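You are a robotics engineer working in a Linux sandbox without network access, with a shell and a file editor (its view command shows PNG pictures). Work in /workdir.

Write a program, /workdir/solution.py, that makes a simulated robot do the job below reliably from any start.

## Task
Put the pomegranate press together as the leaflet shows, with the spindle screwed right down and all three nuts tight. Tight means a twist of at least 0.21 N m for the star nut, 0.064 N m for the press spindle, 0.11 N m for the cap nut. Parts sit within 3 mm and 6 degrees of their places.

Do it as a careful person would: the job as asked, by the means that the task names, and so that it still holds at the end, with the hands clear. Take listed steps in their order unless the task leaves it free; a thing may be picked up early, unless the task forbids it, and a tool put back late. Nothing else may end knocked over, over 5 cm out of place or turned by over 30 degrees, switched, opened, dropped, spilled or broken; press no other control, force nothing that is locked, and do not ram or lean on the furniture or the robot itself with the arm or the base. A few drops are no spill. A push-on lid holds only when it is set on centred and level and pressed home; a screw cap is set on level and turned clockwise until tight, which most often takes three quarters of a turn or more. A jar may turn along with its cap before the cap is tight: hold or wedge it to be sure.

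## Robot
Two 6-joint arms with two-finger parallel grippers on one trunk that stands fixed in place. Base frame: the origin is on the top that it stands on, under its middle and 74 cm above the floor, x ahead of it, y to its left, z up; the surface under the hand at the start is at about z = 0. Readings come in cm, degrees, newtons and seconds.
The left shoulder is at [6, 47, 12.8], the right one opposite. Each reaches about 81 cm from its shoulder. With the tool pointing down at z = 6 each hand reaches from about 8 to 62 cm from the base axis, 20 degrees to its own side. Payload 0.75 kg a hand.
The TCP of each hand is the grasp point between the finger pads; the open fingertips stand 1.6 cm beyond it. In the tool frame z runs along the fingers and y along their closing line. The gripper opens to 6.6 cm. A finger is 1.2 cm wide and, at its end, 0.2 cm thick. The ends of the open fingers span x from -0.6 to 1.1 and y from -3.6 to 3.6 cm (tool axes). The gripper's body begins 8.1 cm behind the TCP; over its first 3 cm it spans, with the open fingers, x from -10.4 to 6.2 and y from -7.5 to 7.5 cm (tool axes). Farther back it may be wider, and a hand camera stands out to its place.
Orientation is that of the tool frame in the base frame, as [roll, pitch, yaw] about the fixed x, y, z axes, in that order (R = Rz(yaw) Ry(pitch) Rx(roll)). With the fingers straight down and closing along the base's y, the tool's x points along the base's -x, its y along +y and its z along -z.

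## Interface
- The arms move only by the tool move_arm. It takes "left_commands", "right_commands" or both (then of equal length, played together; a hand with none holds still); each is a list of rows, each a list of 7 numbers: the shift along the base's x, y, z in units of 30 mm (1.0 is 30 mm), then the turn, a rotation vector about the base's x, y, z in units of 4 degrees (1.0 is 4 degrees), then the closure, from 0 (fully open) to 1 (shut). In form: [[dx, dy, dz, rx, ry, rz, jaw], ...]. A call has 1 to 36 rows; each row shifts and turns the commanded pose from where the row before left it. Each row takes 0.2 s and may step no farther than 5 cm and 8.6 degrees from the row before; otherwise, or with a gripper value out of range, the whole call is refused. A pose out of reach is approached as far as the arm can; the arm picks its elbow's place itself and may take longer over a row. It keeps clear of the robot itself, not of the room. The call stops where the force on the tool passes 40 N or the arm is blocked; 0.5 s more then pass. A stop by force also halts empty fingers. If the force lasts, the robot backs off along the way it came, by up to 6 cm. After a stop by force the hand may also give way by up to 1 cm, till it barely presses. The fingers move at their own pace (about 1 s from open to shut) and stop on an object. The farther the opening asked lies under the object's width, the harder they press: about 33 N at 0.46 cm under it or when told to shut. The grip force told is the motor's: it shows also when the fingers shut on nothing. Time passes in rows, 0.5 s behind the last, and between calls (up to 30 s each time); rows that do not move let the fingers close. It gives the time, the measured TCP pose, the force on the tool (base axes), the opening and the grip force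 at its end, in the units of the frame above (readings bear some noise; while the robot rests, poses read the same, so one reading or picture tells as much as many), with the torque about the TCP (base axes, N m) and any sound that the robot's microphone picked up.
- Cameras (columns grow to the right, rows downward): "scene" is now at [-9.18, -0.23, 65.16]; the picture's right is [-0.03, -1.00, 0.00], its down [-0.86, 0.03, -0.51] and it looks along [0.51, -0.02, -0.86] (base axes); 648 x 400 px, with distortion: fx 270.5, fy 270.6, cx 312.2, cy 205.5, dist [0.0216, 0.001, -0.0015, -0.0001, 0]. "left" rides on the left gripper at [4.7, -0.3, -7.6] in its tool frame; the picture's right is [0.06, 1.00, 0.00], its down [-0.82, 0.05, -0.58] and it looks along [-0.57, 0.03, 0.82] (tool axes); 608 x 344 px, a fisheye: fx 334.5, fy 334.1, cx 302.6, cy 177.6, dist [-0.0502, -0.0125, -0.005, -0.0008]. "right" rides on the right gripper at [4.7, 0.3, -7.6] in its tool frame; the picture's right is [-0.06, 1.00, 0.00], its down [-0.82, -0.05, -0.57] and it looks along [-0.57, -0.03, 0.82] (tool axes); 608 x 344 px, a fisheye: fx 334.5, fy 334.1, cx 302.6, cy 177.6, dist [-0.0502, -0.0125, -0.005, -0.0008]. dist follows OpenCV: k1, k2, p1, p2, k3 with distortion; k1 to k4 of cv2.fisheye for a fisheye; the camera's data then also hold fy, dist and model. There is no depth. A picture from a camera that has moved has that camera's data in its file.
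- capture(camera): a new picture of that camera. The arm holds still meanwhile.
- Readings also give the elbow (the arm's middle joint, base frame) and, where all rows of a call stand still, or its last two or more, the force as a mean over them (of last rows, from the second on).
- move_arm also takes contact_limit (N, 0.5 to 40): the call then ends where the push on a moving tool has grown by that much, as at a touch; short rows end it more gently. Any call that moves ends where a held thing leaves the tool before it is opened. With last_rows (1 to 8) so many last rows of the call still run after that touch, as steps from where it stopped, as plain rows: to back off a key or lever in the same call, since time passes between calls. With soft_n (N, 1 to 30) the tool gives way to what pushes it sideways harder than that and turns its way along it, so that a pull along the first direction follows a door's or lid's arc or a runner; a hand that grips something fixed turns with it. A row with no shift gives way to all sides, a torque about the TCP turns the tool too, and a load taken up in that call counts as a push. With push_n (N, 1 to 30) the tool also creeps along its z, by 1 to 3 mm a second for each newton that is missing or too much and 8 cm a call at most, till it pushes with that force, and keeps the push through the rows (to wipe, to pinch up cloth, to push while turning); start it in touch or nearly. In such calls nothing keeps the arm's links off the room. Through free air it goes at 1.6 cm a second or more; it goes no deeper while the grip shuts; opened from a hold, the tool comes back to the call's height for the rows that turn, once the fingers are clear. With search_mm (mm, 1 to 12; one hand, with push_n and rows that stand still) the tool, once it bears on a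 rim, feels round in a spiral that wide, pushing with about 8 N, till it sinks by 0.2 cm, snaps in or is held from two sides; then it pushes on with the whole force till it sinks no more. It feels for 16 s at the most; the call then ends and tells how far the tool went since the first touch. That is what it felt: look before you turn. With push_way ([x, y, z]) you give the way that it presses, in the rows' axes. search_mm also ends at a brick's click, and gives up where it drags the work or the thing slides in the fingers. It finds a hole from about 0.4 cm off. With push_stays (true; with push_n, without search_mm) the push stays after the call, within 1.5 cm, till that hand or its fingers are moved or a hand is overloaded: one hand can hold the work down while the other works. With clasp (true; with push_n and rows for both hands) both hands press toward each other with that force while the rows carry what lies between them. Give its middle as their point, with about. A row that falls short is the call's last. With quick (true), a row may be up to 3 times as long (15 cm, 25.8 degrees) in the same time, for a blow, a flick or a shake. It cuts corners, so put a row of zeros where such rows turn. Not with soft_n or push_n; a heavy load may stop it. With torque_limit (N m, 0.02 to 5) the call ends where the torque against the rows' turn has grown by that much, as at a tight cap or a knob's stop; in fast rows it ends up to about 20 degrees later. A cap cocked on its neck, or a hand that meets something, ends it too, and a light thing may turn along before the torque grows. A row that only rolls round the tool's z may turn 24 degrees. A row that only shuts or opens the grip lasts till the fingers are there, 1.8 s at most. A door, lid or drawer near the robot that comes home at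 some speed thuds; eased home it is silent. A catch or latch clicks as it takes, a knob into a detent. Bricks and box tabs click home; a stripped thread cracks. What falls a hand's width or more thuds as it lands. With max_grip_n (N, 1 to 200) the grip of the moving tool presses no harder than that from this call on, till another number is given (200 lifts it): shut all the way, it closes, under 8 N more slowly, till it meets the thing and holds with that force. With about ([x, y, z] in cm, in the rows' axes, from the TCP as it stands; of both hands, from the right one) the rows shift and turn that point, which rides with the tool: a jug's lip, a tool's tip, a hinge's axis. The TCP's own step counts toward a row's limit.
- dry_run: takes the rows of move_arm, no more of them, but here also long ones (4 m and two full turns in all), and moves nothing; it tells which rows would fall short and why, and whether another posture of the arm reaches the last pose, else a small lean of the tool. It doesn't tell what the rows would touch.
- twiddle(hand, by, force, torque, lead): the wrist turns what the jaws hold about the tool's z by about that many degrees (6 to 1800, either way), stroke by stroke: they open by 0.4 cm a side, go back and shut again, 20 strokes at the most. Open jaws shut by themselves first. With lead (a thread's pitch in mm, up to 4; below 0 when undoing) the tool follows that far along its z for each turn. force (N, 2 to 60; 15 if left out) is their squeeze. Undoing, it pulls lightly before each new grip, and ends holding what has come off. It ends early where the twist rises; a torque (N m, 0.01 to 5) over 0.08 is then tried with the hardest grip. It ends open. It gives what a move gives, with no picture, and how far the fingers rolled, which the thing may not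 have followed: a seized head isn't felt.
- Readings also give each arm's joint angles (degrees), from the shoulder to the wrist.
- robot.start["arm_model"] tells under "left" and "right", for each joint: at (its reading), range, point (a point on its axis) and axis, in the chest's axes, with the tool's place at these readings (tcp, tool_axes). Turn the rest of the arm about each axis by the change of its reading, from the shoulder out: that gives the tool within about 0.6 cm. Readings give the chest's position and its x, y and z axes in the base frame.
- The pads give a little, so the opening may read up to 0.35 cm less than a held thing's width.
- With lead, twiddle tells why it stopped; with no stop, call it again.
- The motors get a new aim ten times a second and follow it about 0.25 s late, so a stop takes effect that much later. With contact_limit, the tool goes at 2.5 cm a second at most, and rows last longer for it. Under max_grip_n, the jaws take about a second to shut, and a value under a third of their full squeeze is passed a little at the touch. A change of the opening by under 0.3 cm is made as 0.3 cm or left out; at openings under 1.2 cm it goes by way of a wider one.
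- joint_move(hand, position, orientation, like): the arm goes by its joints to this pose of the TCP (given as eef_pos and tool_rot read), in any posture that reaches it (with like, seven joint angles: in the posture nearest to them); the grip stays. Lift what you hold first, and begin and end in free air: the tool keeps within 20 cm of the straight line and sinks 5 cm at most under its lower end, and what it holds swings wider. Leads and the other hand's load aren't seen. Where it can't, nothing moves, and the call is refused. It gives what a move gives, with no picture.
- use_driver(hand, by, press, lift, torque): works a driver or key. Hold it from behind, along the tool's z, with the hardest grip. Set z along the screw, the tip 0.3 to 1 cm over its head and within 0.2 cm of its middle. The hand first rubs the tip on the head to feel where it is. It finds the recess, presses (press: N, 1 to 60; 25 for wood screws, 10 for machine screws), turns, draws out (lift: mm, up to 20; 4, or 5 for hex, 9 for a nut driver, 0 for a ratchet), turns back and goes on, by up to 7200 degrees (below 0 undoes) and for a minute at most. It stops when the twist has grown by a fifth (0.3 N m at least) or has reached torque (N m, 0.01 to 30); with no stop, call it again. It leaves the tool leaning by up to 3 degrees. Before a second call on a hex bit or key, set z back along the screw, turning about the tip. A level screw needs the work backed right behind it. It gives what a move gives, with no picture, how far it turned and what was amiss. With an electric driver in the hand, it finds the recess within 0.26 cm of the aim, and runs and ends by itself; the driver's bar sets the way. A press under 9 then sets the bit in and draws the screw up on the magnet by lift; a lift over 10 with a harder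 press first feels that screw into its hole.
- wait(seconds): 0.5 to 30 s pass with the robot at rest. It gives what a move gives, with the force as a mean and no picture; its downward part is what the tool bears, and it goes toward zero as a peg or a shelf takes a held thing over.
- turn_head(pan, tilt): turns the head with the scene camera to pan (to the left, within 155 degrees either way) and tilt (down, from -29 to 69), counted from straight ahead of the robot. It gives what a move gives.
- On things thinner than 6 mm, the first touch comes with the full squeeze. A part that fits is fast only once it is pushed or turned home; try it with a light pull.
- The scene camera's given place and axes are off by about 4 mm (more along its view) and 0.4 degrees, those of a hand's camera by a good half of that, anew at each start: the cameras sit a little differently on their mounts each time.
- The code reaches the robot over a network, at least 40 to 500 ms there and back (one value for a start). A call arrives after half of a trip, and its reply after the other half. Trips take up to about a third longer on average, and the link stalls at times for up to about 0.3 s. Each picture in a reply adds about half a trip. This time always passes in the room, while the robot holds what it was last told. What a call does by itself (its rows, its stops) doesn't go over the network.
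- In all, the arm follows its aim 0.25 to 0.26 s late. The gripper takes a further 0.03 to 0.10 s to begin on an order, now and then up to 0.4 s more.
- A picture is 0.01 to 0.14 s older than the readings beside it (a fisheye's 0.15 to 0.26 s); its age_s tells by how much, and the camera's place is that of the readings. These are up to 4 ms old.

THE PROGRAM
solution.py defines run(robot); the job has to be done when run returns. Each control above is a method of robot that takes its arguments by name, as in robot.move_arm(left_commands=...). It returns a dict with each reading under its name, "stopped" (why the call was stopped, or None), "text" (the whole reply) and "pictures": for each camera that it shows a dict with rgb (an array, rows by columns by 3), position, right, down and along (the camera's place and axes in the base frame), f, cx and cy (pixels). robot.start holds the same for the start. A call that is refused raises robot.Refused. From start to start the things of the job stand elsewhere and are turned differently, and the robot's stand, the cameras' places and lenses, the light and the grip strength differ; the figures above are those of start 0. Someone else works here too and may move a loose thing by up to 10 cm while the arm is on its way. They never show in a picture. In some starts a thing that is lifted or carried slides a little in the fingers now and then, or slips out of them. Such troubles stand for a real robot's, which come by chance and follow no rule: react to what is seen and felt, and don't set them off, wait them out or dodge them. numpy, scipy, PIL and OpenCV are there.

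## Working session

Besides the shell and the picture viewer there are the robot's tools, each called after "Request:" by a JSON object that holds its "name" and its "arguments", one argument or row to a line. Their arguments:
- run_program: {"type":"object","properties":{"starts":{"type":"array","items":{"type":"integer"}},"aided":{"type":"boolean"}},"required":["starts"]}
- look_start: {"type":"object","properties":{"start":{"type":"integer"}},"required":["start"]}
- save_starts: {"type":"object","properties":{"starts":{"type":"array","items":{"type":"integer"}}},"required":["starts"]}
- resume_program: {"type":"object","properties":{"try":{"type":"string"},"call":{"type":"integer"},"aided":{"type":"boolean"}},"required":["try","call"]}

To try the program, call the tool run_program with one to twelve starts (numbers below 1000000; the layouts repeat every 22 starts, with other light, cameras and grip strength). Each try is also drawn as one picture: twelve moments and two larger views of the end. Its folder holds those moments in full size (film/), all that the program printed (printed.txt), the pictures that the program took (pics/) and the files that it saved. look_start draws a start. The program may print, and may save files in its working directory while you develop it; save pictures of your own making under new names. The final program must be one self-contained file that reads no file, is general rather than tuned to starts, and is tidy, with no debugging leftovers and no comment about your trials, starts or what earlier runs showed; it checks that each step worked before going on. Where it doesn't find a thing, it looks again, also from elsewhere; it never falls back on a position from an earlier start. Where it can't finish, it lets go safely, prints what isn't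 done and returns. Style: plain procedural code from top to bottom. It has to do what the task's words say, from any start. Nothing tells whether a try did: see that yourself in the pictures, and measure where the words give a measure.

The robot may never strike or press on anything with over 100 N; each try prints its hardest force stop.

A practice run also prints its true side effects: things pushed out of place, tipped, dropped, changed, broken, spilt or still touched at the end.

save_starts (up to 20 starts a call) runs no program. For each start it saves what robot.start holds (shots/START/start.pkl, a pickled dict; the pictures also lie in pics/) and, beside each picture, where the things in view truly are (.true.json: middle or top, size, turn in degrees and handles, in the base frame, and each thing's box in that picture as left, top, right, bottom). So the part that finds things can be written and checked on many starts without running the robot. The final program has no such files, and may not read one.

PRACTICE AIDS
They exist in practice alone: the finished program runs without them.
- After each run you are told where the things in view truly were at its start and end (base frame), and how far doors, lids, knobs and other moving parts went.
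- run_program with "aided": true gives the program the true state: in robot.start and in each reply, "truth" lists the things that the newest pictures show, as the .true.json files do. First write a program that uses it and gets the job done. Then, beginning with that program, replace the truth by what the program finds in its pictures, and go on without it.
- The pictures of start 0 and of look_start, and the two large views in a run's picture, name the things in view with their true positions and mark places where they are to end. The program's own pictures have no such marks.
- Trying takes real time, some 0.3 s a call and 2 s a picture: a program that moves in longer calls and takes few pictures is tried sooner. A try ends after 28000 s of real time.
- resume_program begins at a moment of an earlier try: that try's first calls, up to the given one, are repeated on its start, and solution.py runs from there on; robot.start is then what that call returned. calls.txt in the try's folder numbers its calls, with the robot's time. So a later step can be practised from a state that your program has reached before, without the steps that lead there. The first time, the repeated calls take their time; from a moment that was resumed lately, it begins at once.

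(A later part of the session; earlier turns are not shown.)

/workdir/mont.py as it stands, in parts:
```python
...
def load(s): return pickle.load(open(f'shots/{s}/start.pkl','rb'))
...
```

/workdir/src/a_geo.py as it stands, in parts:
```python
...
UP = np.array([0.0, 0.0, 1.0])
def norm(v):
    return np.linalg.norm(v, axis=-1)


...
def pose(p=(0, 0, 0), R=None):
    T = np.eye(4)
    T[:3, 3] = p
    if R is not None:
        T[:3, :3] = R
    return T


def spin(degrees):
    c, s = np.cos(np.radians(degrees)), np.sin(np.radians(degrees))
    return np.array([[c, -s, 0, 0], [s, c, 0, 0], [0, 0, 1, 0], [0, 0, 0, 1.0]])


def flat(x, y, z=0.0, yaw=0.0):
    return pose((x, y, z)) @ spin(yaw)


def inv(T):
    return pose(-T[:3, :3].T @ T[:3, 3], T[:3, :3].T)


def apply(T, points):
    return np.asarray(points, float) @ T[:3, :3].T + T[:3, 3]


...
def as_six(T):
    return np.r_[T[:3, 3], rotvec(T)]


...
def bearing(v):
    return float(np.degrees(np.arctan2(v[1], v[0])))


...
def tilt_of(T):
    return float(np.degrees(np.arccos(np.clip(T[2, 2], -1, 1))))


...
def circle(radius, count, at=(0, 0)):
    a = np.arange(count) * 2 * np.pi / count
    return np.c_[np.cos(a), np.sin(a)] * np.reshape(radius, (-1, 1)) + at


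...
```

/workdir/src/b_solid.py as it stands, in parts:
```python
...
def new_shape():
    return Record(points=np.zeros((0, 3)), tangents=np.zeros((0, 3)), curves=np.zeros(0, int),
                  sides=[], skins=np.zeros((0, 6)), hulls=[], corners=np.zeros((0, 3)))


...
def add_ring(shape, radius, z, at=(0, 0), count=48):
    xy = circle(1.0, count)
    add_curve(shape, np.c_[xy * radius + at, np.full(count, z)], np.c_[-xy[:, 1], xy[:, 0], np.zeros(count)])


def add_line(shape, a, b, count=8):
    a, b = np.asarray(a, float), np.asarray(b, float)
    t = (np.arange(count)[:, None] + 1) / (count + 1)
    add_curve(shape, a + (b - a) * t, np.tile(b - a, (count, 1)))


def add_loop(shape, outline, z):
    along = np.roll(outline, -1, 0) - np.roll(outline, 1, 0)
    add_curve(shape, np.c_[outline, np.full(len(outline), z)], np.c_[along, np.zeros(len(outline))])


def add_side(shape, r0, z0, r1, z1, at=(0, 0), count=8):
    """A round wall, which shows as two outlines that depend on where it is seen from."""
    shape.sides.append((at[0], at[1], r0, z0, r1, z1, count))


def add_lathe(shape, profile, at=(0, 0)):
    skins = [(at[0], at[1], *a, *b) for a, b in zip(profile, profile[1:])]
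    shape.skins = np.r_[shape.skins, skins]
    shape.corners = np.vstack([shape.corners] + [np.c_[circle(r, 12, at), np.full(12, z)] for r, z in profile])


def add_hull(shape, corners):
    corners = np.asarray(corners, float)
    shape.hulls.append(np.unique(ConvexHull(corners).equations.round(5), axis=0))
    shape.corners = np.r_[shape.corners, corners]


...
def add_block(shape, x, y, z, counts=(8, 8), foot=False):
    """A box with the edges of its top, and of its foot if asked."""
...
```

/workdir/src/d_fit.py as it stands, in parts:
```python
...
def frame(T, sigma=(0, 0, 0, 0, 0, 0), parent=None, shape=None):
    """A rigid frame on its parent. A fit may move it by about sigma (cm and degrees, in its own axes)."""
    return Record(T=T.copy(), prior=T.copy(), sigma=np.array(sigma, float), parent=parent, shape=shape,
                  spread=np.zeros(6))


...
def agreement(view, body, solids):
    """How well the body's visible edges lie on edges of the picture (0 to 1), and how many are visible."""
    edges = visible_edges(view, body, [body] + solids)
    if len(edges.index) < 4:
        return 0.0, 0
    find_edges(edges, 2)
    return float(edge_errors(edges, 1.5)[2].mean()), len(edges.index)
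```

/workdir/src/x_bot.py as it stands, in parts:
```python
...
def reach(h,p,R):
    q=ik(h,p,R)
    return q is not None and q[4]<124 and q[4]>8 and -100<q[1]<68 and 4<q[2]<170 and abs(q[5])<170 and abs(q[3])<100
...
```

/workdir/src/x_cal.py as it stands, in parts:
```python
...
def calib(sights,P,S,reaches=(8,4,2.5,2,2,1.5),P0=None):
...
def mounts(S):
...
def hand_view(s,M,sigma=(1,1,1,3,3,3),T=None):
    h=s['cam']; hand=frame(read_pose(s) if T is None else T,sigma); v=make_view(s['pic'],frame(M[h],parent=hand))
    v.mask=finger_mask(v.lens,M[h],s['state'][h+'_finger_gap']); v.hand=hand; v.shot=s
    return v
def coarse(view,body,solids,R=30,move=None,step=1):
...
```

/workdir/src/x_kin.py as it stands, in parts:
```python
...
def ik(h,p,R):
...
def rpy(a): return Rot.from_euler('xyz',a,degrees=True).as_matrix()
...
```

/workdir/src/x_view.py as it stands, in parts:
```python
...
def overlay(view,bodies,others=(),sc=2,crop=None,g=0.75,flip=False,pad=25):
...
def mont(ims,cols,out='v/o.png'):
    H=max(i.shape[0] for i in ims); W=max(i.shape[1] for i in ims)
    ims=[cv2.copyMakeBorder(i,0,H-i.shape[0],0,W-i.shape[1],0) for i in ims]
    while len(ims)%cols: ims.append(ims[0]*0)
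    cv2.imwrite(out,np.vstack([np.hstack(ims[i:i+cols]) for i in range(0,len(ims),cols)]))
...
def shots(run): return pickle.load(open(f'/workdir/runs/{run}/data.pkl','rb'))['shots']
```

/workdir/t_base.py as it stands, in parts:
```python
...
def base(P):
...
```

```bash
cd /workdir; python t_err2.py 2>&1 | head -12; python -c "
import pickle
s=pickle.load(open('shots/3/start.pkl','rb')); print(s.keys()); print(s['arm_model'])"
```

```text
off rms [0.13 0.1  0.11 0.15 0.22 0.22]
    [[0.27, -0.0, -0.18, -0.21, -1.83, 4.9], [0.0, -0.0, -0.0, 0.0, 0.0, -0.0], [0.0, -0.0, 0.0, -0.0, -0.0, -0.0], [-0.31, -0.31, 0.0, 0.0, 0.0, -0.02], [-0.0, -0.0, 0.0, 0.0, -0.0, 0.0]]
off+gain rms [0.12 0.05 0.1  0.12 0.22 0.21]
    [[0.19, -0.27, -0.07, -0.22, -1.59, 4.87], [0.84, 1.42, 1.09, -0.36, 0.49, 0.12], [0.0, -0.0, -0.0, -0.0, 0.0, 0.0], [-0.23, -0.12, -0.0, 0.0, 0.0, -0.01], [0.0, -0.0, 0.0, 0.0, -0.0, 0.0]]
off+grav rms [0.12 0.08 0.11 0.18 0.23 0.22]
    [[0.26, -0.1, -2.32, -0.2, -1.8, 4.87], [0.0, -0.0, 0.0, -0.0, 0.0, 0.0], [-0.0, 0.03, 0.61, -0.0, 1.07, -0.0], [-0.32, -0.3, -0.0, 0.0, 0.0, -0.03], [0.0, 0.0, 0.0, 0.0, 0.0, 0.0]]
off+gain+grav rms [0.12 0.05 0.1  0.12 0.21 0.21]
    [[0.19, -0.75, -0.86, -0.22, -1.58, 4.86], [0.78, 0.43, 1.15, -0.39, 0.69, 0.1], [-0.0, 0.11, 0.22, -0.0, 0.22, -0.0], [-0.24, -0.13, -0.0, 0.0, 0.0, -0.01], [0.0, -0.0, 0.0, 0.0, -0.0, 0.0]]
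all rms [0.1  0.05 0.07 0.14 0.2  0.22]
    [[0.37, -1.29, 0.8, -0.45, -1.63, 2.5], [0.59, -0.61, 0.67, 0.06, 0.16, 0.08], [-0.0, 0.11, -0.3, -0.76, -0.18, -0.0], [-0.44, -0.26, -0.46, -0.4, 0.81, -0.02], [0.05, 0.03, -0.3, -0.02, -0.19, 2.5]]
left [  4.74  -0.35  -7.63 -28.3  -26.28  83.74] [-0.06  0.02 -0.1  -0.01  0.12  0.2 ] [0.01 0.   0.   0.03 0.05 0.02]
right [  4.72   0.54  -7.46 -26.89 -28.59  90.16] [ 0.19 -0.04  0.04 -0.07 -0.04  0.02] [0.01 0.   0.   0.03 0.05 0.01]
dict_keys(['stopped', 'text', 'time', 'left_eef_pos', 'left_tool_rot', 'left_force', 'left_ft_torque', 'left_finger_gap', 'left_finger_force', 'left_joint angles', 'left_elbow', 'right_eef_pos', 'right_tool_rot', 'right_force', 'right_ft_torque', 'right_finger_gap', 'right_finger_force', 'right_joint angles', 'right_elbow', 'chest position', 'chest axes', 'head pan, tilt', 'pictures', 'arm_model'])
{'left': {'at': [0.15, -3.86, 0.0, 99.11, -0.1, 85.48, 0.03], 'range': [[-175.0, 175.0], [-104.0, 70.0], [0.0, 0.0], [2.0, 178.0], [-175.0, 175.0], [-105.0, 126.0], [-175.0, 175.0]], 'point': [[6.0, 47.0, -4.8], [6.0, 47.0, 0.0], [6.0, 47.0, 0.0], [9.92, 46.99, 30.34], [29.84, 46.94, 28.51], [39.79, 46.91, 27.59], [39.66, 46.93, 17.12]], 'axis': [[0.0, 0.0, -1.0], [0.0027, 1.0, 0.0], [0.0, 0.0, 0.0], [0.0027, 1.0, 0.0], [-0.9958, 0.0026, 0.0914], [0.0028, 1.0, 0.0018], [0.0126, -0.0018, 0.9999]], 'slides': [False, False, False, False, False, False, False], 'tcp': [39.55, 46.95, 7.62], 'tool_axes': [[-0.9999, 0.0016, 0.0118], [0.0016, 1.0, 0.0018], [-0.0118, 0.0018, -0.9999]]}, 'right': {'at': [37.44, -4.68, 0.0, 79.92, -0.04, 105.41, 37.28], 'range': [[-175.0, 175.0], [-104.0, 70.0], [0.0, 0.0], [2.0, 178.0], [-175.0, 175.0], [-105.0, 126.0], [-175.0, 175.0]], 'point': [[6.0, -47.0, -4.8], [6.0, -47.0,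 0.0], [6.0, -47.0, 0.0], [8.77, -44.88, 30.39], [24.12, -33.12, 35.49], [31.8, -27.25, 38.04], [31.71, -27.32, 27.56]], 'axis': [[0.0, 0.0, 1.0], [-0.6079, 0.794, 0.0], [0.0, 0.0, 0.0], [-0.6079, 0.794, 0.0], [0.7678, 0.5878, 0.2548], [-0.6078, 0.7941, -0.0006], [-0.0086, -0.0074, -0.9999]], 'slides': [False, False, False, False, False, False, False], 'tcp': [31.64, -27.39, 18.06], 'tool_axes': [[-1.0, -0.0017, 0.0078], [-0.0018, 1.0, -0.0074], [-0.0078, -0.0074, -0.9999]]}}
```

```bash
cd /workdir; python -c "
import sys; sys.path.insert(0,'src')
from x_cal import *
import x_kin as K
S=shots('006_start0')
print(S[20]['state'])
print([(i,s['cam'][0],s['tag'][:9]) for i,s in enumerate(S)])
for s in S[::8]:
    h=s['cam']; st=s['state']; print(K.ik(h,np.array(st[h+'_eef_pos']),rpy(st[h+'_tool_rot']))-np.delete(st[h+'_joint angles'],2))
print(S[20]['pic']['position'],S[20]['pic']['along'])
S=shots('007_start3')
for s in S[24:30]: print(s['state']['right_joint angles'],s['state']['right_eef_pos'],s['state']['right_tool_rot'],s['pic']['position'],s['pic']['along'])
"
```

```text
{'stopped': None, 'time': 96.9, 'left_eef_pos': [29.84, 35.06, 25.39], 'left_tool_rot': [-179.2, -0.4, -179.7], 'left_force': [2.6, 0.1, -0.7], 'left_ft_torque': [0.01, -0.02, -0.01], 'left_finger_gap': 6.59, 'left_finger_force': 0.1, 'left_joint angles': [25.9, -17.3, 0.0, 103.2, 0.9, 94.1, 26.3], 'left_elbow': [3.1, 48.41, 43.2], 'right_eef_pos': [29.26, -6.08, 19.69], 'right_tool_rot': [179.9, 39.7, -130.2], 'right_force': [0.4, 2.0, 2.9], 'right_ft_torque': [-0.15, 0.06, -0.03], 'right_finger_gap': 6.59, 'right_finger_force': 0.1, 'right_joint angles': [64.2, -0.6, 0.0, 105.6, -15.0, 37.1, 23.2], 'right_elbow': [8.51, -41.9, 42.91], "right joints allow a turn about the tool's z of": [150.0, -200.0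], 'chest position': [-0.0, 0.0, 12.78], 'chest axes': [[1.0, 0.0, 0.0], [0.0, 1.0, 0.0], [0.0, 0.0, 1.0]], 'head pan, tilt': [-1.9, 59.1]}
[(0, 'l', 'juice pan'), (1, 'l', 'juice pan'), (2, 'l', 'juice pan'), (3, 'l', 'juice pan'), (4, 'l', 'juice pan'), (5, 'l', 'juice pan'), (6, 'l', 'press bas'), (7, 'l', 'press bas'), (8, 'l', 'press bas'), (9, 'l', 'press bas'), (10, 'l', 'press bas'), (11, 'l', 'press plu'), (12, 'l', 'press plu'), (13, 'r', 'press bas'), (14, 'r', 'press bas'), (15, 'r', 'press bas'), (16, 'r', 'press bas'), (17, 'r', 'press bas'), (18, 'r', 'press bas'), (19, 'r', 'press bas'), (20, 'r', 'press bas'), (21, 'r', 'press bas'), (22, 'r', 'press bas'), (23, 'r', 'juice cup'), (24, 'r', 'juice cup'), (25, 'r', 'juice cup'), (26, 'r', 'seed catc'), (27, 'r', 'seed catc'), (28, 'r', 'seed catc'), (29, 'r', 'seed catc'), (30, 'r', 'seed catc'), (31, 'r', 'drain dis'), (32, 'r', 'spacer tu'), (33, 'r', 'spacer tu'), (34, 'r', 'spacer tu'), (35, 'r', 'spacer tu'), (36, 'r', 'spacer tu'), (37, 'r', 'spacer tu'), (38, 'r', 'spacer tu'), (39, 'r', 'spacer tu'), (40, 'r', 'spacer tu'), (41, 'r', 'spacer tu'), (42, 'r', 'spacer tu'), (43, 'r', 'spacer tu'), (44, 'r', 'crossbar'), (45, 'r', 'crossbar'), (46, 'r', 'crossbar'), (47, 'r', 'crossbar'), (48, 'r', 'crossbar'), (49, 'r', 'crossbar'), (50, 'r', 'washer'), (51, 'r', 'washer'), (52, 'r', 'washer'), (53, 'r', 'washer'), (54, 'r', 'washer'), (55, 'r', 'washer'), (56, 'r', 'washer'), (57, 'r', 'washer'), (58, 'r', 'washer'), (59, 'r', 'washer'), (60, 'r', 'washer'), (61, 'r', 'washer'), (62, 'r', 'star nut'), (63, 'r', 'star nut'), (64, 'r', 'star nut'), (65, 'r', 'star nut'), (66, 'r', 'star nut'), (67, 'r', 'star nut'), (68, 'r', 'press spi'), (69, 'r', 'press spi'), (70, 'r', 'press spi'), (71, 'r', 'press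 spi'), (72, 'r', 'press spi'), (73, 'r', 'press spi'), (74, 'r', 'cap nut'), (75, 'r', 'cap nut'), (76, 'r', 'cap nut'), (77, 'r', 'cap nut'), (78, 'r', 'cap nut')]
[-0.05  0.03  0.03  0.08  0.06  0.  ]
[-0.02 -0.11  0.07 -0.04 -0.13  0.04]
[-0.02  0.05 -0.07  0.07  0.03  0.12]
[-0.03 -0.1   0.11 -0.01 -0.06  0.02]
[ 0.02 -0.07  0.   -0.04 -0.01  0.03]
[-0.05 -0.   -0.03 -0.02  0.03 -0.01]
[-0.01 -0.05 -0.03  0.07  0.01 -0.06]
[ 0.06 -0.05  0.13 -0.   -0.14  0.03]
[-0.04 -0.01  0.11 -0.03 -0.1   0.05]
[-0.05 -0.06  0.07  0.03 -0.02  0.03]
[ 23.63 -12.21  22.4 ] [ 0.65  0.72 -0.26]
[55.8, 3.5, 0.0, 96.9, 0.0, 80.4, 45.4] [26.81, -16.44, 16.97] [-179.3, -0.6, -169.7] [ 22.1  -16.94  24.52] [ 0.56  0.06 -0.82]
[55.7, 3.4, 0.0, 97.1, 0.0, 80.5, 45.5] [26.77, -16.57, 16.96] [-179.2, -0.7, -169.9] [ 22.07 -17.03  24.52] [ 0.56  0.05 -0.82]
[55.7, 3.3, 0.0, 97.2, -0.1, 80.6, 45.5] [26.75, -16.65, 16.96] [-179.2, -0.7, -169.9] [ 22.05 -17.08  24.53] [ 0.56  0.05 -0.82]
[55.7, 3.2, 0.0, 97.3, -0.1, 80.6, 45.5] [26.74, -16.7, 16.99] [-179.2, -0.7, -169.9] [ 22.04 -17.12  24.55] [ 0.56  0.05 -0.82]
[55.5, 3.2, 0.0, 97.3, -0.1, 80.6, 45.5] [26.8, -16.73, 17.0] [-179.2, -0.7, -170.0] [ 22.11 -17.17  24.6 ] [ 0.56  0.05 -0.82]
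[55.4, 3.1, 0.0, 97.3, -0.1, 80.6, 45.5] [26.88, -16.78, 17.04] [-179.2, -0.6, -170.1] [ 22.18 -17.21  24.59] [ 0.56  0.05 -0.82]
```

```bash
cd /workdir; cat > src/c_arm.py <<'EOF'
from a_geo import *
# ---------------------------------------------------------------- arm geometry

UPPER_ARM, FOREARM, WRIST_TO_TCP, CRANK = 30.594, 30.0, 19.97, 11.25
SHOULDER = {"left": np.array([6.0, 47.0, 12.8]), "right": np.array([6.0, -47.0, 12.8])}
JOINT_LOW = np.array([-165.0, -98, 5, -120, 6, -170])
JOINT_HIGH = np.array([165.0, 66, 172, 120, 123.5, 170])
JOINT_MIDDLE = np.array([0.0, 0, 90, 0, 85, 0])


def nod(degrees):
    c, s = np.cos(np.radians(degrees)), np.sin(np.radians(degrees))
    return np.array([[c, 0, s, 0], [0, 1, 0, 0], [-s, 0, c, 0], [0, 0, 0, 1.0]])


def arm_links(side, q):
    """Frames of the upper arm, the forearm and the tool."""
    upper = pose(SHOULDER[side]) @ spin(q[0]) @ nod(q[1] + CRANK)
    fore = upper @ pose(UP * UPPER_ARM) @ nod(q[2] - CRANK)
    return upper, fore, fore @ pose(UP * FOREARM) @ spin(q[3]) @ nod(q[4]) @ spin(q[5]) @ pose(UP * WRIST_TO_TCP)


def forward(side, q):
    return arm_links(side, q)[2]


def inverse(side, T):
    """Joint angles with the elbow up, or None where the wrist does not reach."""
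    wrist = T[:3, 3] - T[:3, 2] * WRIST_TO_TCP - SHOULDER[side]
    cosine = (wrist @ wrist - UPPER_ARM ** 2 - FOREARM ** 2) / (2 * UPPER_ARM * FOREARM)
    if abs(cosine) > 1:
        return None
    bend = np.arccos(cosine)
    rise = np.arctan2(norm(wrist[:2]), wrist[2]) - np.arctan2(FOREARM * np.sin(bend), UPPER_ARM + FOREARM * cosine)
    waist, rise, bend = bearing(wrist), np.degrees(rise), np.degrees(bend)
    M = (spin(waist) @ nod(rise + bend)).T @ T
    return np.array([waist, rise - CRANK, bend + CRANK, bearing(M[:2, 2]), tilt_of(M), bearing((-M[2, 0], M[2, 1]))])


def within_limits(q, margin=0.0):
    return q is not None and bool(np.all(q > JOINT_LOW + margin) and np.all(q < JOINT_HIGH - margin))


def true_pose(arm, q):
    """Where the tool really is at these motor angles."""
    return forward(arm.side, q + arm.errors[:6] + arm.errors[6:] * (q - JOINT_MIDDLE) / 100)


def motor_angles(arm, T):
    q = inverse(arm.side, T)
    if q is None:
        return None
    return JOINT_MIDDLE + (q - arm.errors[:6] - JOINT_MIDDLE) / (1 + arm.errors[6:] / 100)


def tool_pose(point, azimuth, lean=0.0):
    """Fingers down, camera facing the azimuth; a lean swings the fingertips that way."""
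    return flat(*point, azimuth) @ nod(180 - lean)


def read_pose(reply, side):
    return pose(reply[side + "_eef_pos"], Rotation.from_euler("xyz", reply[side + "_tool_rot"], degrees=True).as_matrix())
EOF
cat > t_parts.py <<'EOF'
import sys; sys.path.insert(0,'/workdir/src')
from x_cal import *
import c_arm as A
from t_base import base,rounded
PB=pickle.load(open('/workdir/v/base.pkl','rb'))[0]
def cupm(P):
    g=Record(**P); s=new_shape()
    add_lathe(s,[(0,0),(g.r0,0),(g.ro,g.h),(g.ri,g.h),(g.rf,g.zf),(0,g.zf)])
    add_ring(s,g.ro,g.h); add_ring(s,g.ri,g.h); add_ring(s,g.r0,g.z0); add_ring(s,g.rf,g.zf); add_side(s,g.r0,.3,g.ro,g.h-.3)
    return s
def catcher(P):
    g=Record(**P); s=new_shape()
    add_lathe(s,[(0,0),(g.rb,0),(g.rb,g.zu),(g.ro,g.zu),(g.ro,g.h),(g.ri,g.h),(g.rf,g.zf),(0,g.zf)])
    add_ring(s,g.ro,g.h); add_ring(s,g.ri,g.h); add_ring(s,g.rf,g.zf); add_ring(s,g.rb,0)
    return s
def pan(P):
    g=Record(**P); s=new_shape()
    add_lathe(s,[(0,0),(g.ro,0),(g.ro,g.h),(g.ri,g.h),(g.ri,g.zf),(g.rp,g.zf),(g.rp,g.zp),(0,g.zp)])
    add_ring(s,g.ro,g.h,count=64); add_ring(s,g.ri,g.h,count=64); add_ring(s,g.rf,g.zf); add_ring(s,g.ro,0); add_side(s,g.ro,0,g.ro,g.h,count=4)
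    add_side(s,g.rp,g.zf,g.rp,g.zp-.2,count=3); add_ring(s,g.rt,g.zp,count=8)
    for k in(-1,1):
        add_block(s,(k*4.4,k*g.L),(-g.w,g.w),(0,g.ze),(10,8)); add_ring(s,g.rh,g.ze,(k*g.X,0),20)
        add_block(s,(k*g.si,k*g.so),(-4.6,-g.S),(0,g.zs),(0,10))
    return s
def disc(P):
    g=Record(**P); s=new_shape()
    add_lathe(s,[(0,0),(g.ro,0),(g.ro,g.zc),(g.rt,g.h),(0,g.h)]); add_ring(s,g.rt,g.h); add_ring(s,g.ro,0); add_ring(s,g.rh,g.h,count=16); add_side(s,g.ro,0,g.ro,g.zc,count=3)
    return s
def basket(P):
    g=Record(**P); s=new_shape()
    add_lathe(s,[(g.r0,0),(g.ro,g.h),(g.ri,g.h),(g.rf,0)]); add_ring(s,g.ro,g.h,count=64); add_ring(s,g.ri,g.h,count=64); add_ring(s,g.r0,0); add_ring(s,g.rf,0); add_side(s,g.r0,.3,g.ro,g.h-.3,count=12)
    return s
def plunger(P):
    g=Record(**P); s=new_shape()
    add_lathe(s,[(0,0),(g.ro,0),(g.ro,g.zf),(g.rs,g.zf),(g.rs,g.h),(0,g.h)]); add_ring(s,g.ro,0); add_ring(s,g.ro,g.zf); add_ring(s,g.rs,g.h,count=24); add_ring(s,g.rs,g.zf,count=20); add_side(s,g.rs,g.zf,g.rs,g.h)
    return s
def bar(P):
    g=Record(**P); s=new_shape()
    add_block(s,(-g.L,g.L),(-g.w,g.w),(0,g.h),(30,6),True)
    for x,r in((-g.X,g.rh),(0,g.rm),(g.X,g.rh)): add_ring(s,r,g.h,(x,0),20)
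    return s
def tube(P):
    g=Record(**P); s=new_shape()
    add_lathe(s,[(g.tr,0),(g.tr,g.th),(0,g.th)]); add_ring(s,g.tr,g.th,count=24); add_ring(s,g.ti,g.th,count=16); add_ring(s,g.tr,0,count=20); add_side(s,g.tr,0,g.tr,g.th,count=20)
    return s
def washer(P):
    g=Record(**P); s=new_shape()
    add_lathe(s,[(g.wi,0),(g.wr,0),(g.wr,g.wh),(g.wi,g.wh)]); add_ring(s,g.wr,g.wh,count=24); add_ring(s,g.wi,g.wh,count=16); add_ring(s,g.wr,0,count=24)
    return s
def rack(P):
    g=Record(**P); s=new_shape()
    add_block(s,(g.x0,g.x1),(-g.w,g.w),(0,g.h),(36,10),True)
    add_lathe(s,[(g.so,g.h),(g.so,g.sz),(0,g.sz)]); add_ring(s,g.so,g.sz,count=32); add_ring(s,g.si,g.sz,count=20); add_ring(s,g.so,g.h,count=24); add_side(s,g.so,g.h,g.so,g.sz,count=5)
    for x in(g.w1,g.w2): add_block(s,(x-g.rw,x+g.rw),(-g.rl,g.rl),(g.h,g.rz),(2,10))
    return s
def lobed(r0,r1,n,count,p=1):
    a=np.arange(count)*2*np.pi/count
    return circle(r0+(r1-r0)*((1+np.cos(n*a))/2)**p,count)
def star(P):
    g=Record(**P); s=new_shape(); o=lobed(g.r0,g.r1,6,48)
    add_lathe(s,[(g.rb,0),(g.rb,g.z0),(g.r0-.03,g.z0),(g.r0-.03,g.z1),(0,g.h)]); add_loop(s,o,g.z1); add_loop(s,o,g.z0); add_ring(s,g.rb,0,count=20)
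    for a in range(0,180,60): add_hull(s,apply(spin(a),box((-g.r1+.08,g.r1-.08),(-.22,.22),(g.z0,g.z1-.03))))
    return s
def cap(P):
    g=Record(**P); s=new_shape()
    add_lathe(s,[(g.r,0),(g.r,g.z1),(g.r2,g.z2),(0,g.h)]); add_ring(s,g.r,0,count=32); add_ring(s,g.r,g.z1,count=32); add_side(s,g.r,0,g.r,g.z1,count=4)
    return s
def grip(P):
    g=Record(**P); s=new_shape(); o=lobed(g.r0,g.r1,12,96)
    add_lathe(s,[(g.r0,0),(g.r0,g.h),(0,g.h)]); add_loop(s,o,g.h); add_loop(s,o,0)
    c=[(g.q,g.q,g.h),(-g.q,g.q,g.h),(-g.q,-g.q,g.h),(g.q,-g.q,g.h)]
    for a,b in zip(c,c[1:]+c[:1]): add_line(s,a,b,5)
    return s
def spindle(P):
    g=Record(**P); s=new_shape()
    add_lathe(s,[(0,0),(g.rt,0),(g.r1,.6),(g.r1,g.z1),(g.rh,g.z1),(g.rh,g.z2),(g.r3,g.z2),(g.r3,g.h),(0,g.h)])
    add_ring(s,g.rt,0,count=10); add_side(s,g.r1,.8,g.r1,g.z1,count=10); add_ring(s,g.rh,g.z1,count=32); add_ring(s,g.rh,g.z2,count=32); add_side(s,g.rh,g.z1,g.rh,g.z2,count=8)
    add_side(s,g.r3,g.z3,g.r3,g.h-.2,count=4); add_ring(s,g.r4,g.h,count=8)
    add_block(s,(-g.q,g.q),(-g.q,g.q),(g.z2,g.z3),(3,3))
    for a in(-1,1):
        for b in(-1,1): add_line(s,(a*g.q,b*g.q,g.z2),(a*g.q,b*g.q,g.z3),5)
    return s
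PAR=dict(
 cupm=dict(r0=2.4,ro=2.4,ri=2.15,rf=2.15,zf=.3,h=4,z0=0.05),
 catcher=dict(rb=1.9,zu=1.8,ro=2.7,ri=1.8,rf=1.7,zf=.2,h=2),
 pan=dict(ro=4.5,ri=4.25,rf=4.25,h=1.6,zf=.3,rp=.3,rt=.22,zp=1.3,L=8.2,w=1.35,ze=.3,rh=.5,X=6.85,si=.55,so=.75,S=8,zs=1.),
 disc=dict(ro=2.75,rt=2.7,zc=1.1,h=1.2,rh=.4),
 basket=dict(r0=3.1,ro=3.1,ri=2.85,rf=2.85,h=5.5),
 plunger=dict(ro=2.7,zf=.6,rs=.8,h=5.8),
 bar=dict(L=8.2,w=1.6,h=1.8,X=6.85,rh=.5,rm=.65),
 rack=dict(x0=-13,x1=11.5,w=3,h=.8,so=1.3,si=.65,sz=3,w1=5.3,w2=9.9,rw=.35,rl=2.4,rz=1.6,tr=.8,ti=.48,th=9.1,wr=.8,wi=.45,wh=.2),
 star=dict(r0=1.3,r1=1.6,rb=.9,z0=.6,z1=1.5,h=1.8),
 cap=dict(r=1.1,z1=1.2,r2=.6,z2=1.65,h=1.8),
 grip=dict(r0=2.7,r1=2.87,h=1.2,q=.42),
 spindle=dict(rt=.3,r1=.58,z1=3.6,rh=1.3,z2=5.8,q=.38,z3=7.1,r3=.3,r4=.2,h=8.2))
def arm_fit(side,recs,show=True):
    from scipy.optimize import least_squares
    arm=Record(side=side,errors=np.zeros(12))
    def res(x):
        arm.errors=x
        return np.concatenate([as_six(inv(O)@A.true_pose(arm,q)@inv(H)@O)*w for q,H,O,w in recs]+[x/np.r_[[1,1,1,2,3,4],[1]*6]])
    r=least_squares(res,np.zeros(12),loss='soft_l1'); arm.errors=r.x
    if show: print(side,r.x,np.abs(r.fun[:-12]).reshape(-1,6).mean(0))
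    return arm
EOF
cat > t_p1.py <<'EOF'
from t_parts import *
S=shots('006_start0'); M=mounts(S)
b=frame(flat(27.1+3.48,-10,0,-90),shape=base(PB)); recs=[]; V=[]
for s in S[13:23]:
    best=None
    for yaw in(-5,0,5):
        v=hand_view(s,M); v.hand.T=v.hand.T@spin(yaw); coarse(v,b,[],40); fit([(v,[b],[])],(12,8,5,3,2)); a=agreement(v,b,[])[0]
        if best is None or a>best[0]: best=a,v
    a,v=best; V.append(v); print(round(a,2),as_six(inv(read_pose(s))@v.hand.T))
    recs.append((A.inverse('right',read_pose(s)),v.hand.T,b.T,np.array([10,10,10,4,4,4])))
arm=arm_fit('right',recs)
pickle.dump((M,arm.errors),open('v/cal6.pkl','wb'))
mont([overlay(v,[b],sc=1.5,flip=True) for v in V[:6]],2)
for o in S[0]['truth']+S[6]['truth']+S[11]['truth']: print(o['name'],o['centre'],o['yaw'])
EOF
python t_p1.py
```

```text
left [  4.84  -0.19  -7.43 -28.16 -26.37  83.52] [ 0.08 -0.24 -0.05 -0.02  0.23 -0.2 ] [0.01 0.   0.   0.03 0.05 0.01]
right [  4.67   0.31  -7.14 -26.61 -28.53  90.3 ] [-0.22 -0.11  0.31  0.12 -0.15 -0.06] [0.01 0.01 0.   0.04 0.06 0.02]
0.41 [-0.49  0.01 -0.02  0.75 -2.31 -1.48]
0.42 [-0.09 -0.13  0.01  2.01 -0.22 -1.85]
0.44 [-0.08 -0.3   0.09  1.44  1.42 -1.39]
0.47 [ 0.27 -0.2  -0.04 -1.07  2.04 -1.04]
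0.38 [-0.54  0.01  0.14  1.68 -1.26 -2.3 ]
0.46 [-0.05  0.1  -0.14  1.07 -0.04 -2.97]
0.39 [-0.38  0.26  0.08  1.62 -1.62 -0.98]
0.48 [-0.25  0.44  0.14  1.84 -0.83 -1.75]
0.42 [-0.37  0.19  0.14  0.34 -2.17 -2.72]
0.44 [-0.34  0.06  0.18  1.21 -1.45 -2.13]
right [ 1.06  0.34 -0.38 -2.19 -0.27 -0.66 -0.47  0.25  0.4  -0.52 -0.03 -0.01] [1.09 0.93 0.68 0.5  0.61 1.52]
press base [27.1, -10.0, 9.5] -90.0
juice cup [42.8, -11.2, 2.0] 121.0
seed catcher [11.7, -17.1, 1.0] 45.0
juice pan [37.4, 13.6, 0.8] 110.0
drain disc [12.8, -6.9, 0.6] -10.0
press basket [17.8, 7.4, 2.8] 115.0
press plunger [20.3, 29.2, 2.9] 85.0
spacer tube [41.5, -24.5, 5.3] -90.0
spacer tube [41.5, -29.5, 5.3] -90.0
crossbar [44.0, -52.0, 0.9] -2.0
washer [41.5, -40.3, 1.7] -90.0
washer [41.5, -44.9, 1.7] -90.0
hand grip [21.9, -46.6, 0.6] -102.0
star nut [40.6, -18.2, 0.9] 133.0
star nut [35.2, -32.5, 0.9] 90.0
press spindle [45.8, -38.2, 1.3] 1.0
press base [27.1, -10.0, 9.5] -90.0
juice cup [42.8, -11.2, 2.0] 121.0
seed catcher [11.7, -17.1, 1.0] 45.0
juice pan [33.7, 15.6, 0.8] 105.0
drain disc [12.8, -6.9, 0.6] -10.0
press basket [17.8, 7.4, 2.8] 115.0
press plunger [20.3, 29.2, 2.9] 85.0
spacer tube [41.5, -24.5, 5.3] -90.0
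spacer tube [41.5, -29.5, 5.3] -90.0
crossbar [44.0, -52.0, 0.9] -2.0
washer [41.5, -40.3, 1.7] -90.0
washer [41.5, -44.9, 1.7] -90.0
hand grip [21.9, -46.6, 0.6] -102.0
star nut [40.6, -18.2, 0.9] 133.0
star nut [35.2, -32.5, 0.9] 90.0
press spindle [45.8, -38.2, 1.3] 1.0
press base [27.1, -10.0, 9.5] -90.0
juice cup [42.8, -11.2, 2.0] 121.0
seed catcher [11.7, -17.1, 1.0] 45.0
juice pan [33.7, 15.6, 0.8] 105.0
drain disc [12.8, -6.9, 0.6] -10.0
press basket [20.9, 8.3, 2.8] 102.0
press plunger [20.3, 29.2, 2.9] 85.0
spacer tube [41.5, -24.5, 5.3] -90.0
spacer tube [41.5, -29.5, 5.3] -90.0
crossbar [44.0, -52.0, 0.9] -2.0
washer [41.5, -40.3, 1.7] -90.0
washer [41.5, -44.9, 1.7] -90.0
hand grip [21.9, -46.6, 0.6] -102.0
star nut [40.6, -18.2, 0.9] 133.0
star nut [35.2, -32.5, 0.9] 90.0
press spindle [45.8, -38.2, 1.3] 1.0
```

View /workdir/v/o.png

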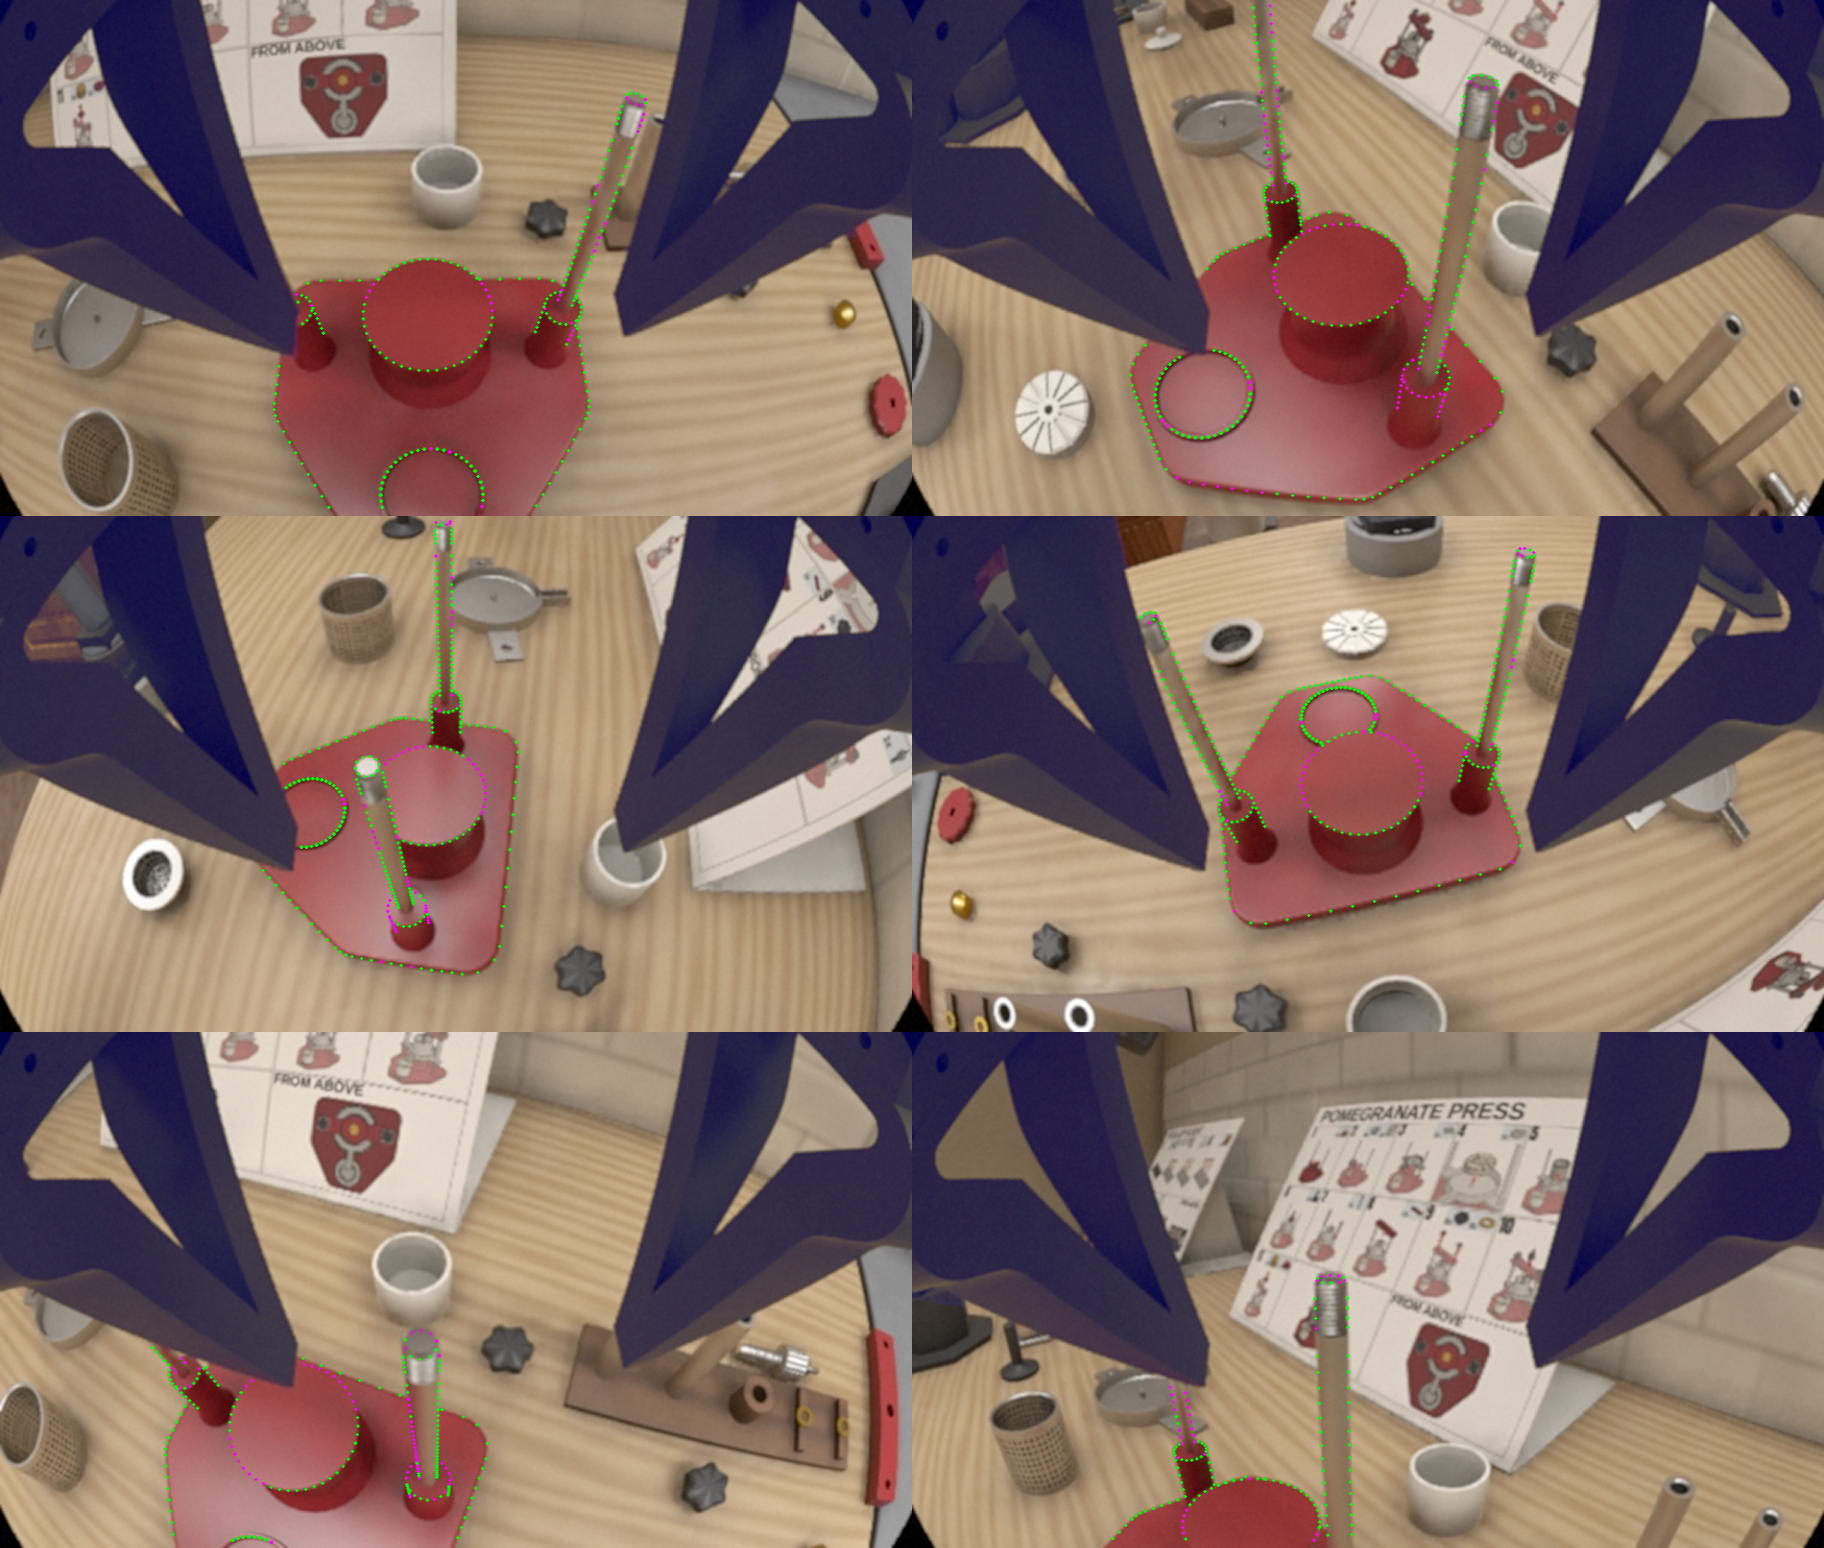

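```bash
cd /workdir; cat > t_p2.py <<'EOF'
from t_parts import *
import t_parts as TP, os
S=shots('006_start0'); M,err=pickle.load(open('v/cal6.pkl','rb'))
arms={'right':Record(side='right',errors=err),'left':Record(side='left',errors=np.zeros(12))}
def hv(s,sig):
    h=s['cam']; return hand_view(s,M,sig,A.true_pose(arms[h],A.inverse(h,read_pose(s))))
def body(f,T,sig=(.05,.05,0,0,0,1),parent=None,P=None):
    b=frame(T,sig,parent); b.make=f; b.shape=f(P or PAR[f.__name__]); return b
which=sys.argv[1]
sig=(.15,.15,.15,.4,.4,.4); fixed=[]; R=12; others=[]
if which=='cupm': B=[body(cupm,flat(42.8,-11.2))]; idx=[23,24,25,13,17,18,62]; fixed=['h','z0']
if which=='catcher': B=[body(catcher,flat(11.7,-17.1))]; idx=range(26,31); fixed=['h','zu']
if which=='disc': B=[body(disc,flat(12.8,-6.9))]; idx=[30,31,28,14,16]; fixed=['h','zc']
if which=='bar': B=[body(bar,flat(44,-52,0,-2))]; idx=list(range(44,50))+[50,52,58,68,69,70]; fixed=['L']
if which=='star': B=[body(star,flat(40.6,-18.2,0,133)),body(star,flat(35.2,-32.5,0,90))]; idx=list(range(62,68))+[32,38,42,52,71]; fixed=['h']
if which=='cap': B=[body(cap,flat(31.55,-43.3),(1,1,0,0,0,0))]; B[0].T=B[0].prior=flat(*[o for o in S[75]['truth'] if o['name']=='cap nut'][0]['centre'][:2]); idx=list(range(74,79))+[50,54,60]; fixed=['h','r2','z2']
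if which=='grip': B=[body(grip,flat(21.9,-46.6,0,-102))]; idx=[74,77,38,13,16]; fixed=['h']
if which=='spindle': B=[body(spindle,flat(45.8,-38.2,1.3,1)@pose(R=rot((90,0,0)))@pose((0,0,-4.1))@spin(float(sys.argv[2])),(.2,.2,.2,2,2,10))]; idx=list(range(68,74))+[52,54,60]; fixed=['h']
if which=='rack':
    r=body(rack,flat(41.5,-35,0,-90),(.3,.05,0,0,0,.5)); P=PAR['rack']
    B=[r]+[body(tube,pose((x,0,.8)),(.05,.02,0,0,0,0),r,P) for x in(-10.5,-5.5)]+[body(washer,pose((x,0,1.6)),(.05,.02,0,0,0,0),r,P) for x in(5.3,9.9)]; idx=list(range(32,44))+list(range(50,62))+[64,66,69,70,71,72,73]; fixed=['th','wh']
if which=='pan': B=[body(pan,flat(37.4,13.6,0,110)@pose((0,1.75,0)))]; idx=range(0,5); fixed=['L','h']; sig=(1,1,1,3,3,3); R=40
if which=='basket': B=[body(basket,flat(17.8,7.4))]; idx=range(6,10); fixed=['h']; sig=(1,1,1,3,3,3); R=40
if which=='plunger': B=[body(plunger,flat(20.3,29.2))]; idx=[11,12]; fixed=['h']; sig=(1,1,1,3,3,3); R=40
P=PAR[which]
V=[hv(S[i],sig) for i in idx]
for v in V:
    coarse(v,B[0],B[1:],R)
    if R>20:
        sg=B[0].sigma; B[0].sigma=sg*0; fit([(v,B,[])],(10,6,4)); B[0].sigma=sg; print(as_six(inv(v.hand.prior)@v.hand.T))
calib([(v,B,[]) for v in V],P,{k:(.15 if k not in('x0','x1','w','S','rl') else .6) for k in P if k not in fixed},(8,6,4,3,2,2,1.5))
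for b in B: print(as_six(b.T))
print([round(agreement(v,B[0],B[1:])[0],2) for v in V])
ims=[overlay(v,B,sc=3 if which not in('rack','bar','pan') else 2,crop=True,pad=12) for v in V]
if which=='star': ims=[overlay(v,[B[0 if k<2 else 1]],sc=4,crop=True,pad=12) for k,v in enumerate(V[:6])]
if which=='rack': ims=ims[::5]
ims=[i for i in ims if i.shape[1]<1000 or which in('rack','bar','pan')][:6]
mont([i[::-1,::-1].copy() for i in ims],6 if ims[0].shape[1]<350 else 3 if ims[0].shape[1]<700 else 2,f'v/{which}.png')
EOF
for w in cupm catcher disc star cap grip "spindle 0" basket plunger pan bar rack; do echo == $w; python t_p2.py $w; done; python - <<'EOF'
import cv2,numpy as np
def stack(ns,out):
    ims=[cv2.imread(f'/workdir/v/{n}.png') for n in ns]; W=1800
    ims=[cv2.resize(i,None,fx=min(1,W/i.shape[1]),fy=min(1,W/i.shape[1]),interpolation=cv2.INTER_AREA) for i in ims]
    cv2.imwrite(out,np.vstack([cv2.copyMakeBorder(i,0,0,0,W-i.shape[1],0) for i in ims]))
stack(['catcher','disc','star','cap'],'/workdir/v/o1.png'); stack(['grip','spindle'],'/workdir/v/o2.png')
EOF
```

```text
== cupm
n 948 meanw 0.33 rms 0.26
r0=2.362(0.01), ro=2.360(0.01), ri=2.103(0.01), rf=2.003(0.04), zf=0.387(0.06)
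[ 42.82 -11.21  -0.     0.    -0.    -0.01]
[0.46, 0.45, 0.52, 0.39, 0.44, 0.43, 0.31]
== catcher
n 644 meanw 0.43 rms 0.21
rb=1.753(0.03), ro=2.716(0.01), ri=1.820(0.01), rf=1.521(0.01), zf=0.281(0.02)
[ 11.74 -17.1   -0.    -0.     0.     0.  ]
[0.39, 0.5, 0.59, 0.6, 0.53]
== disc
n 358 meanw 0.31 rms 0.28
ro=2.595(0.02), rt=2.739(0.01), rh=0.201(0.01)
[12.83 -6.92 -0.    0.    0.    0.  ]
[0.42, 0.37, 0.31, 0.54, 0.51]
== star
n 739 meanw 0.42 rms 0.20
r0=1.578(0.01), r1=1.291(0.01), rb=0.890(0.05), z0=0.601(0.04), z1=1.456(0.04)
[ 40.61 -18.21  -0.     0.    -0.   133.31]
[ 35.23 -32.5    0.     0.    -0.    90.03]
[0.66, 0.53, 0.53, 0.0, 0.49, 0.52, 0.52, 0.58, 0.18, 0.0, 0.46]
== cap
== grip
n 725 meanw 0.33 rms 0.26
r0=2.530(0.01), r1=2.683(0.01), q=0.397(0.01)
[  21.94  -46.61   -0.      0.      0.   -101.41]
[0.47, 0.4, 0.45, 0.46, 0.46]
== spindle 0
n 1002 meanw 0.19 rms 0.28
rt=0.356(0.03), r1=0.587(0.01), z1=3.823(0.03), rh=1.305(0.01), z2=5.867(0.03), q=0.374(0.01), z3=7.063(0.04), r3=0.258(0.01), r4=0.319(0.07)
[ 45.8  -34.12   1.14  89.85   8.82  -6.3 ]
[0.25, 0.17, 0.25, 0.27, 0.27, 0.39, 0.32, 0.23, 0.27]
== basket
[ 0.31 -0.4  -0.35 -0.12  0.83  0.18]
[0.27 0.17 0.05 2.77 0.4  0.  ]
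[1.01 0.2  0.26 1.13 1.22 0.63]
[ 0.24 -0.2   0.3   1.04 -1.23 -0.26]
n 660 meanw 0.20 rms 0.31
r0=3.114(0.03), ro=3.062(0.02), ri=2.840(0.02), rf=2.874(0.02)
[17.8  7.4 -0.   0.  -0.  -0. ]
[0.23, 0.41, 0.26, 0.35]
== plunger
[ 0.5   0.27 -0.38  1.74  0.9   1.03]
[-0.64 -0.26 -0.32 -2.38 -0.42  0.64]
n 184 meanw 0.40 rms 0.18
ro=2.791(0.02), zf=0.426(0.03), rs=0.811(0.01)
[20.3 29.2 -0.   0.  -0.   0. ]
[0.47, 0.47]
== pan
[-0.04 -0.53  0.11  1.86 -0.7   1.81]
[0.13 0.12 0.21 1.63 1.56 2.05]
[ 0.62 -0.02  0.12 -0.12 -0.8   2.67]
[-0.67  0.48 -0.32 -2.32 -1.59 -0.22]
[-1.47 -1.21 -0.92  1.19 -2.18 -0.69]
n 1378 meanw 0.31 rms 0.23
ro=4.680(0.01), ri=4.440(0.01), rf=4.320(0.01), zf=0.424(0.02), rp=0.285(0.01), rt=0.174(0.01), zp=1.277(0.03), w=1.279(0.00), ze=0.473(0.01), rh=0.472(0.00), X=6.824(0.01), si=0.527(0.01), so=0.744(0.01), S=7.998(0.60), zs=1.164(0.02)
[ 35.75  13.    -0.    -0.    -0.   110.46]
[0.56, 0.44, 0.66, 0.22, 0.07]
== bar
n 1349 meanw 0.48 rms 0.20
w=1.585(0.00), h=1.681(0.01), X=6.791(0.01), rh=0.430(0.00), rm=0.624(0.00)
[ 44.11 -51.97  -0.    -0.     0.    -2.15]
[0.62, 0.48, 0.5, 0.55, 0.56, 0.61, 0.61, 0.67, 0.6, 0.61, 0.65, 0.66]
== rack
n 9469 meanw 0.31 rms 0.28
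x0=-12.473(0.01), x1=11.471(0.01), w=2.979(0.00), h=0.761(0.00), so=1.283(0.00), si=0.620(0.00), sz=3.009(0.00), w1=5.293(0.01), w2=9.878(0.01), rw=0.365(0.00), rl=2.471(0.01), rz=1.546(0.01), tr=0.793(0.00), ti=0.474(0.00), wr=0.807(0.00), wi=0.410(0.00)
[ 41.59 -34.96  -0.    -0.     0.   -89.76]
[-10.49   0.01   0.8   -0.     0.     0.  ]
[-5.5   0.01  0.8  -0.    0.    0.  ]
[ 5.29  0.    1.6  -0.   -0.    0.  ]
[ 9.87  0.01  1.6  -0.   -0.   -0.  ]
[0.43, 0.47, 0.39, 0.48, 0.4, 0.48, 0.44, 0.47, 0.39, 0.45, 0.39, 0.49, 0.35, 0.44, 0.39, 0.44, 0.42, 0.43, 0.38, 0.47, 0.37, 0.42, 0.4, 0.46, 0.47, 0.47, 0.42, 0.38, 0.43, 0.42, 0.46]Traceback (most recent call last):
  File "/workdir/t_p2.py", line 16, in <module>
    if which=='cap': B=[body(cap,flat(31.55,-43.3),(1,1,0,0,0,0))]; B[0].T=B[0].prior=flat(*[o for o in S[75]['truth'] if o['name']=='cap nut'][0]['centre'][:2]); idx=list(range(74,79))+[50,54,60]; fixed=['h','r2','z2']
                                                                                            ~~~~~~~~~~~~~~~~~~~~~~~~~~~~~~~~~~~~~~~~~~~~~~~~~~~^^^
IndexError: list index out of range
[ WARN:0@0.061] global loadsave.cpp:275 findDecoder imread_('/workdir/v/cap.png'): can't open/read file: check file path/integrity
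Traceback (most recent call last):
  File "<stdin>", line 6, in <module>
  File "<stdin>", line 4, in stack
AttributeError: 'NoneType' object has no attribute 'shape'
```

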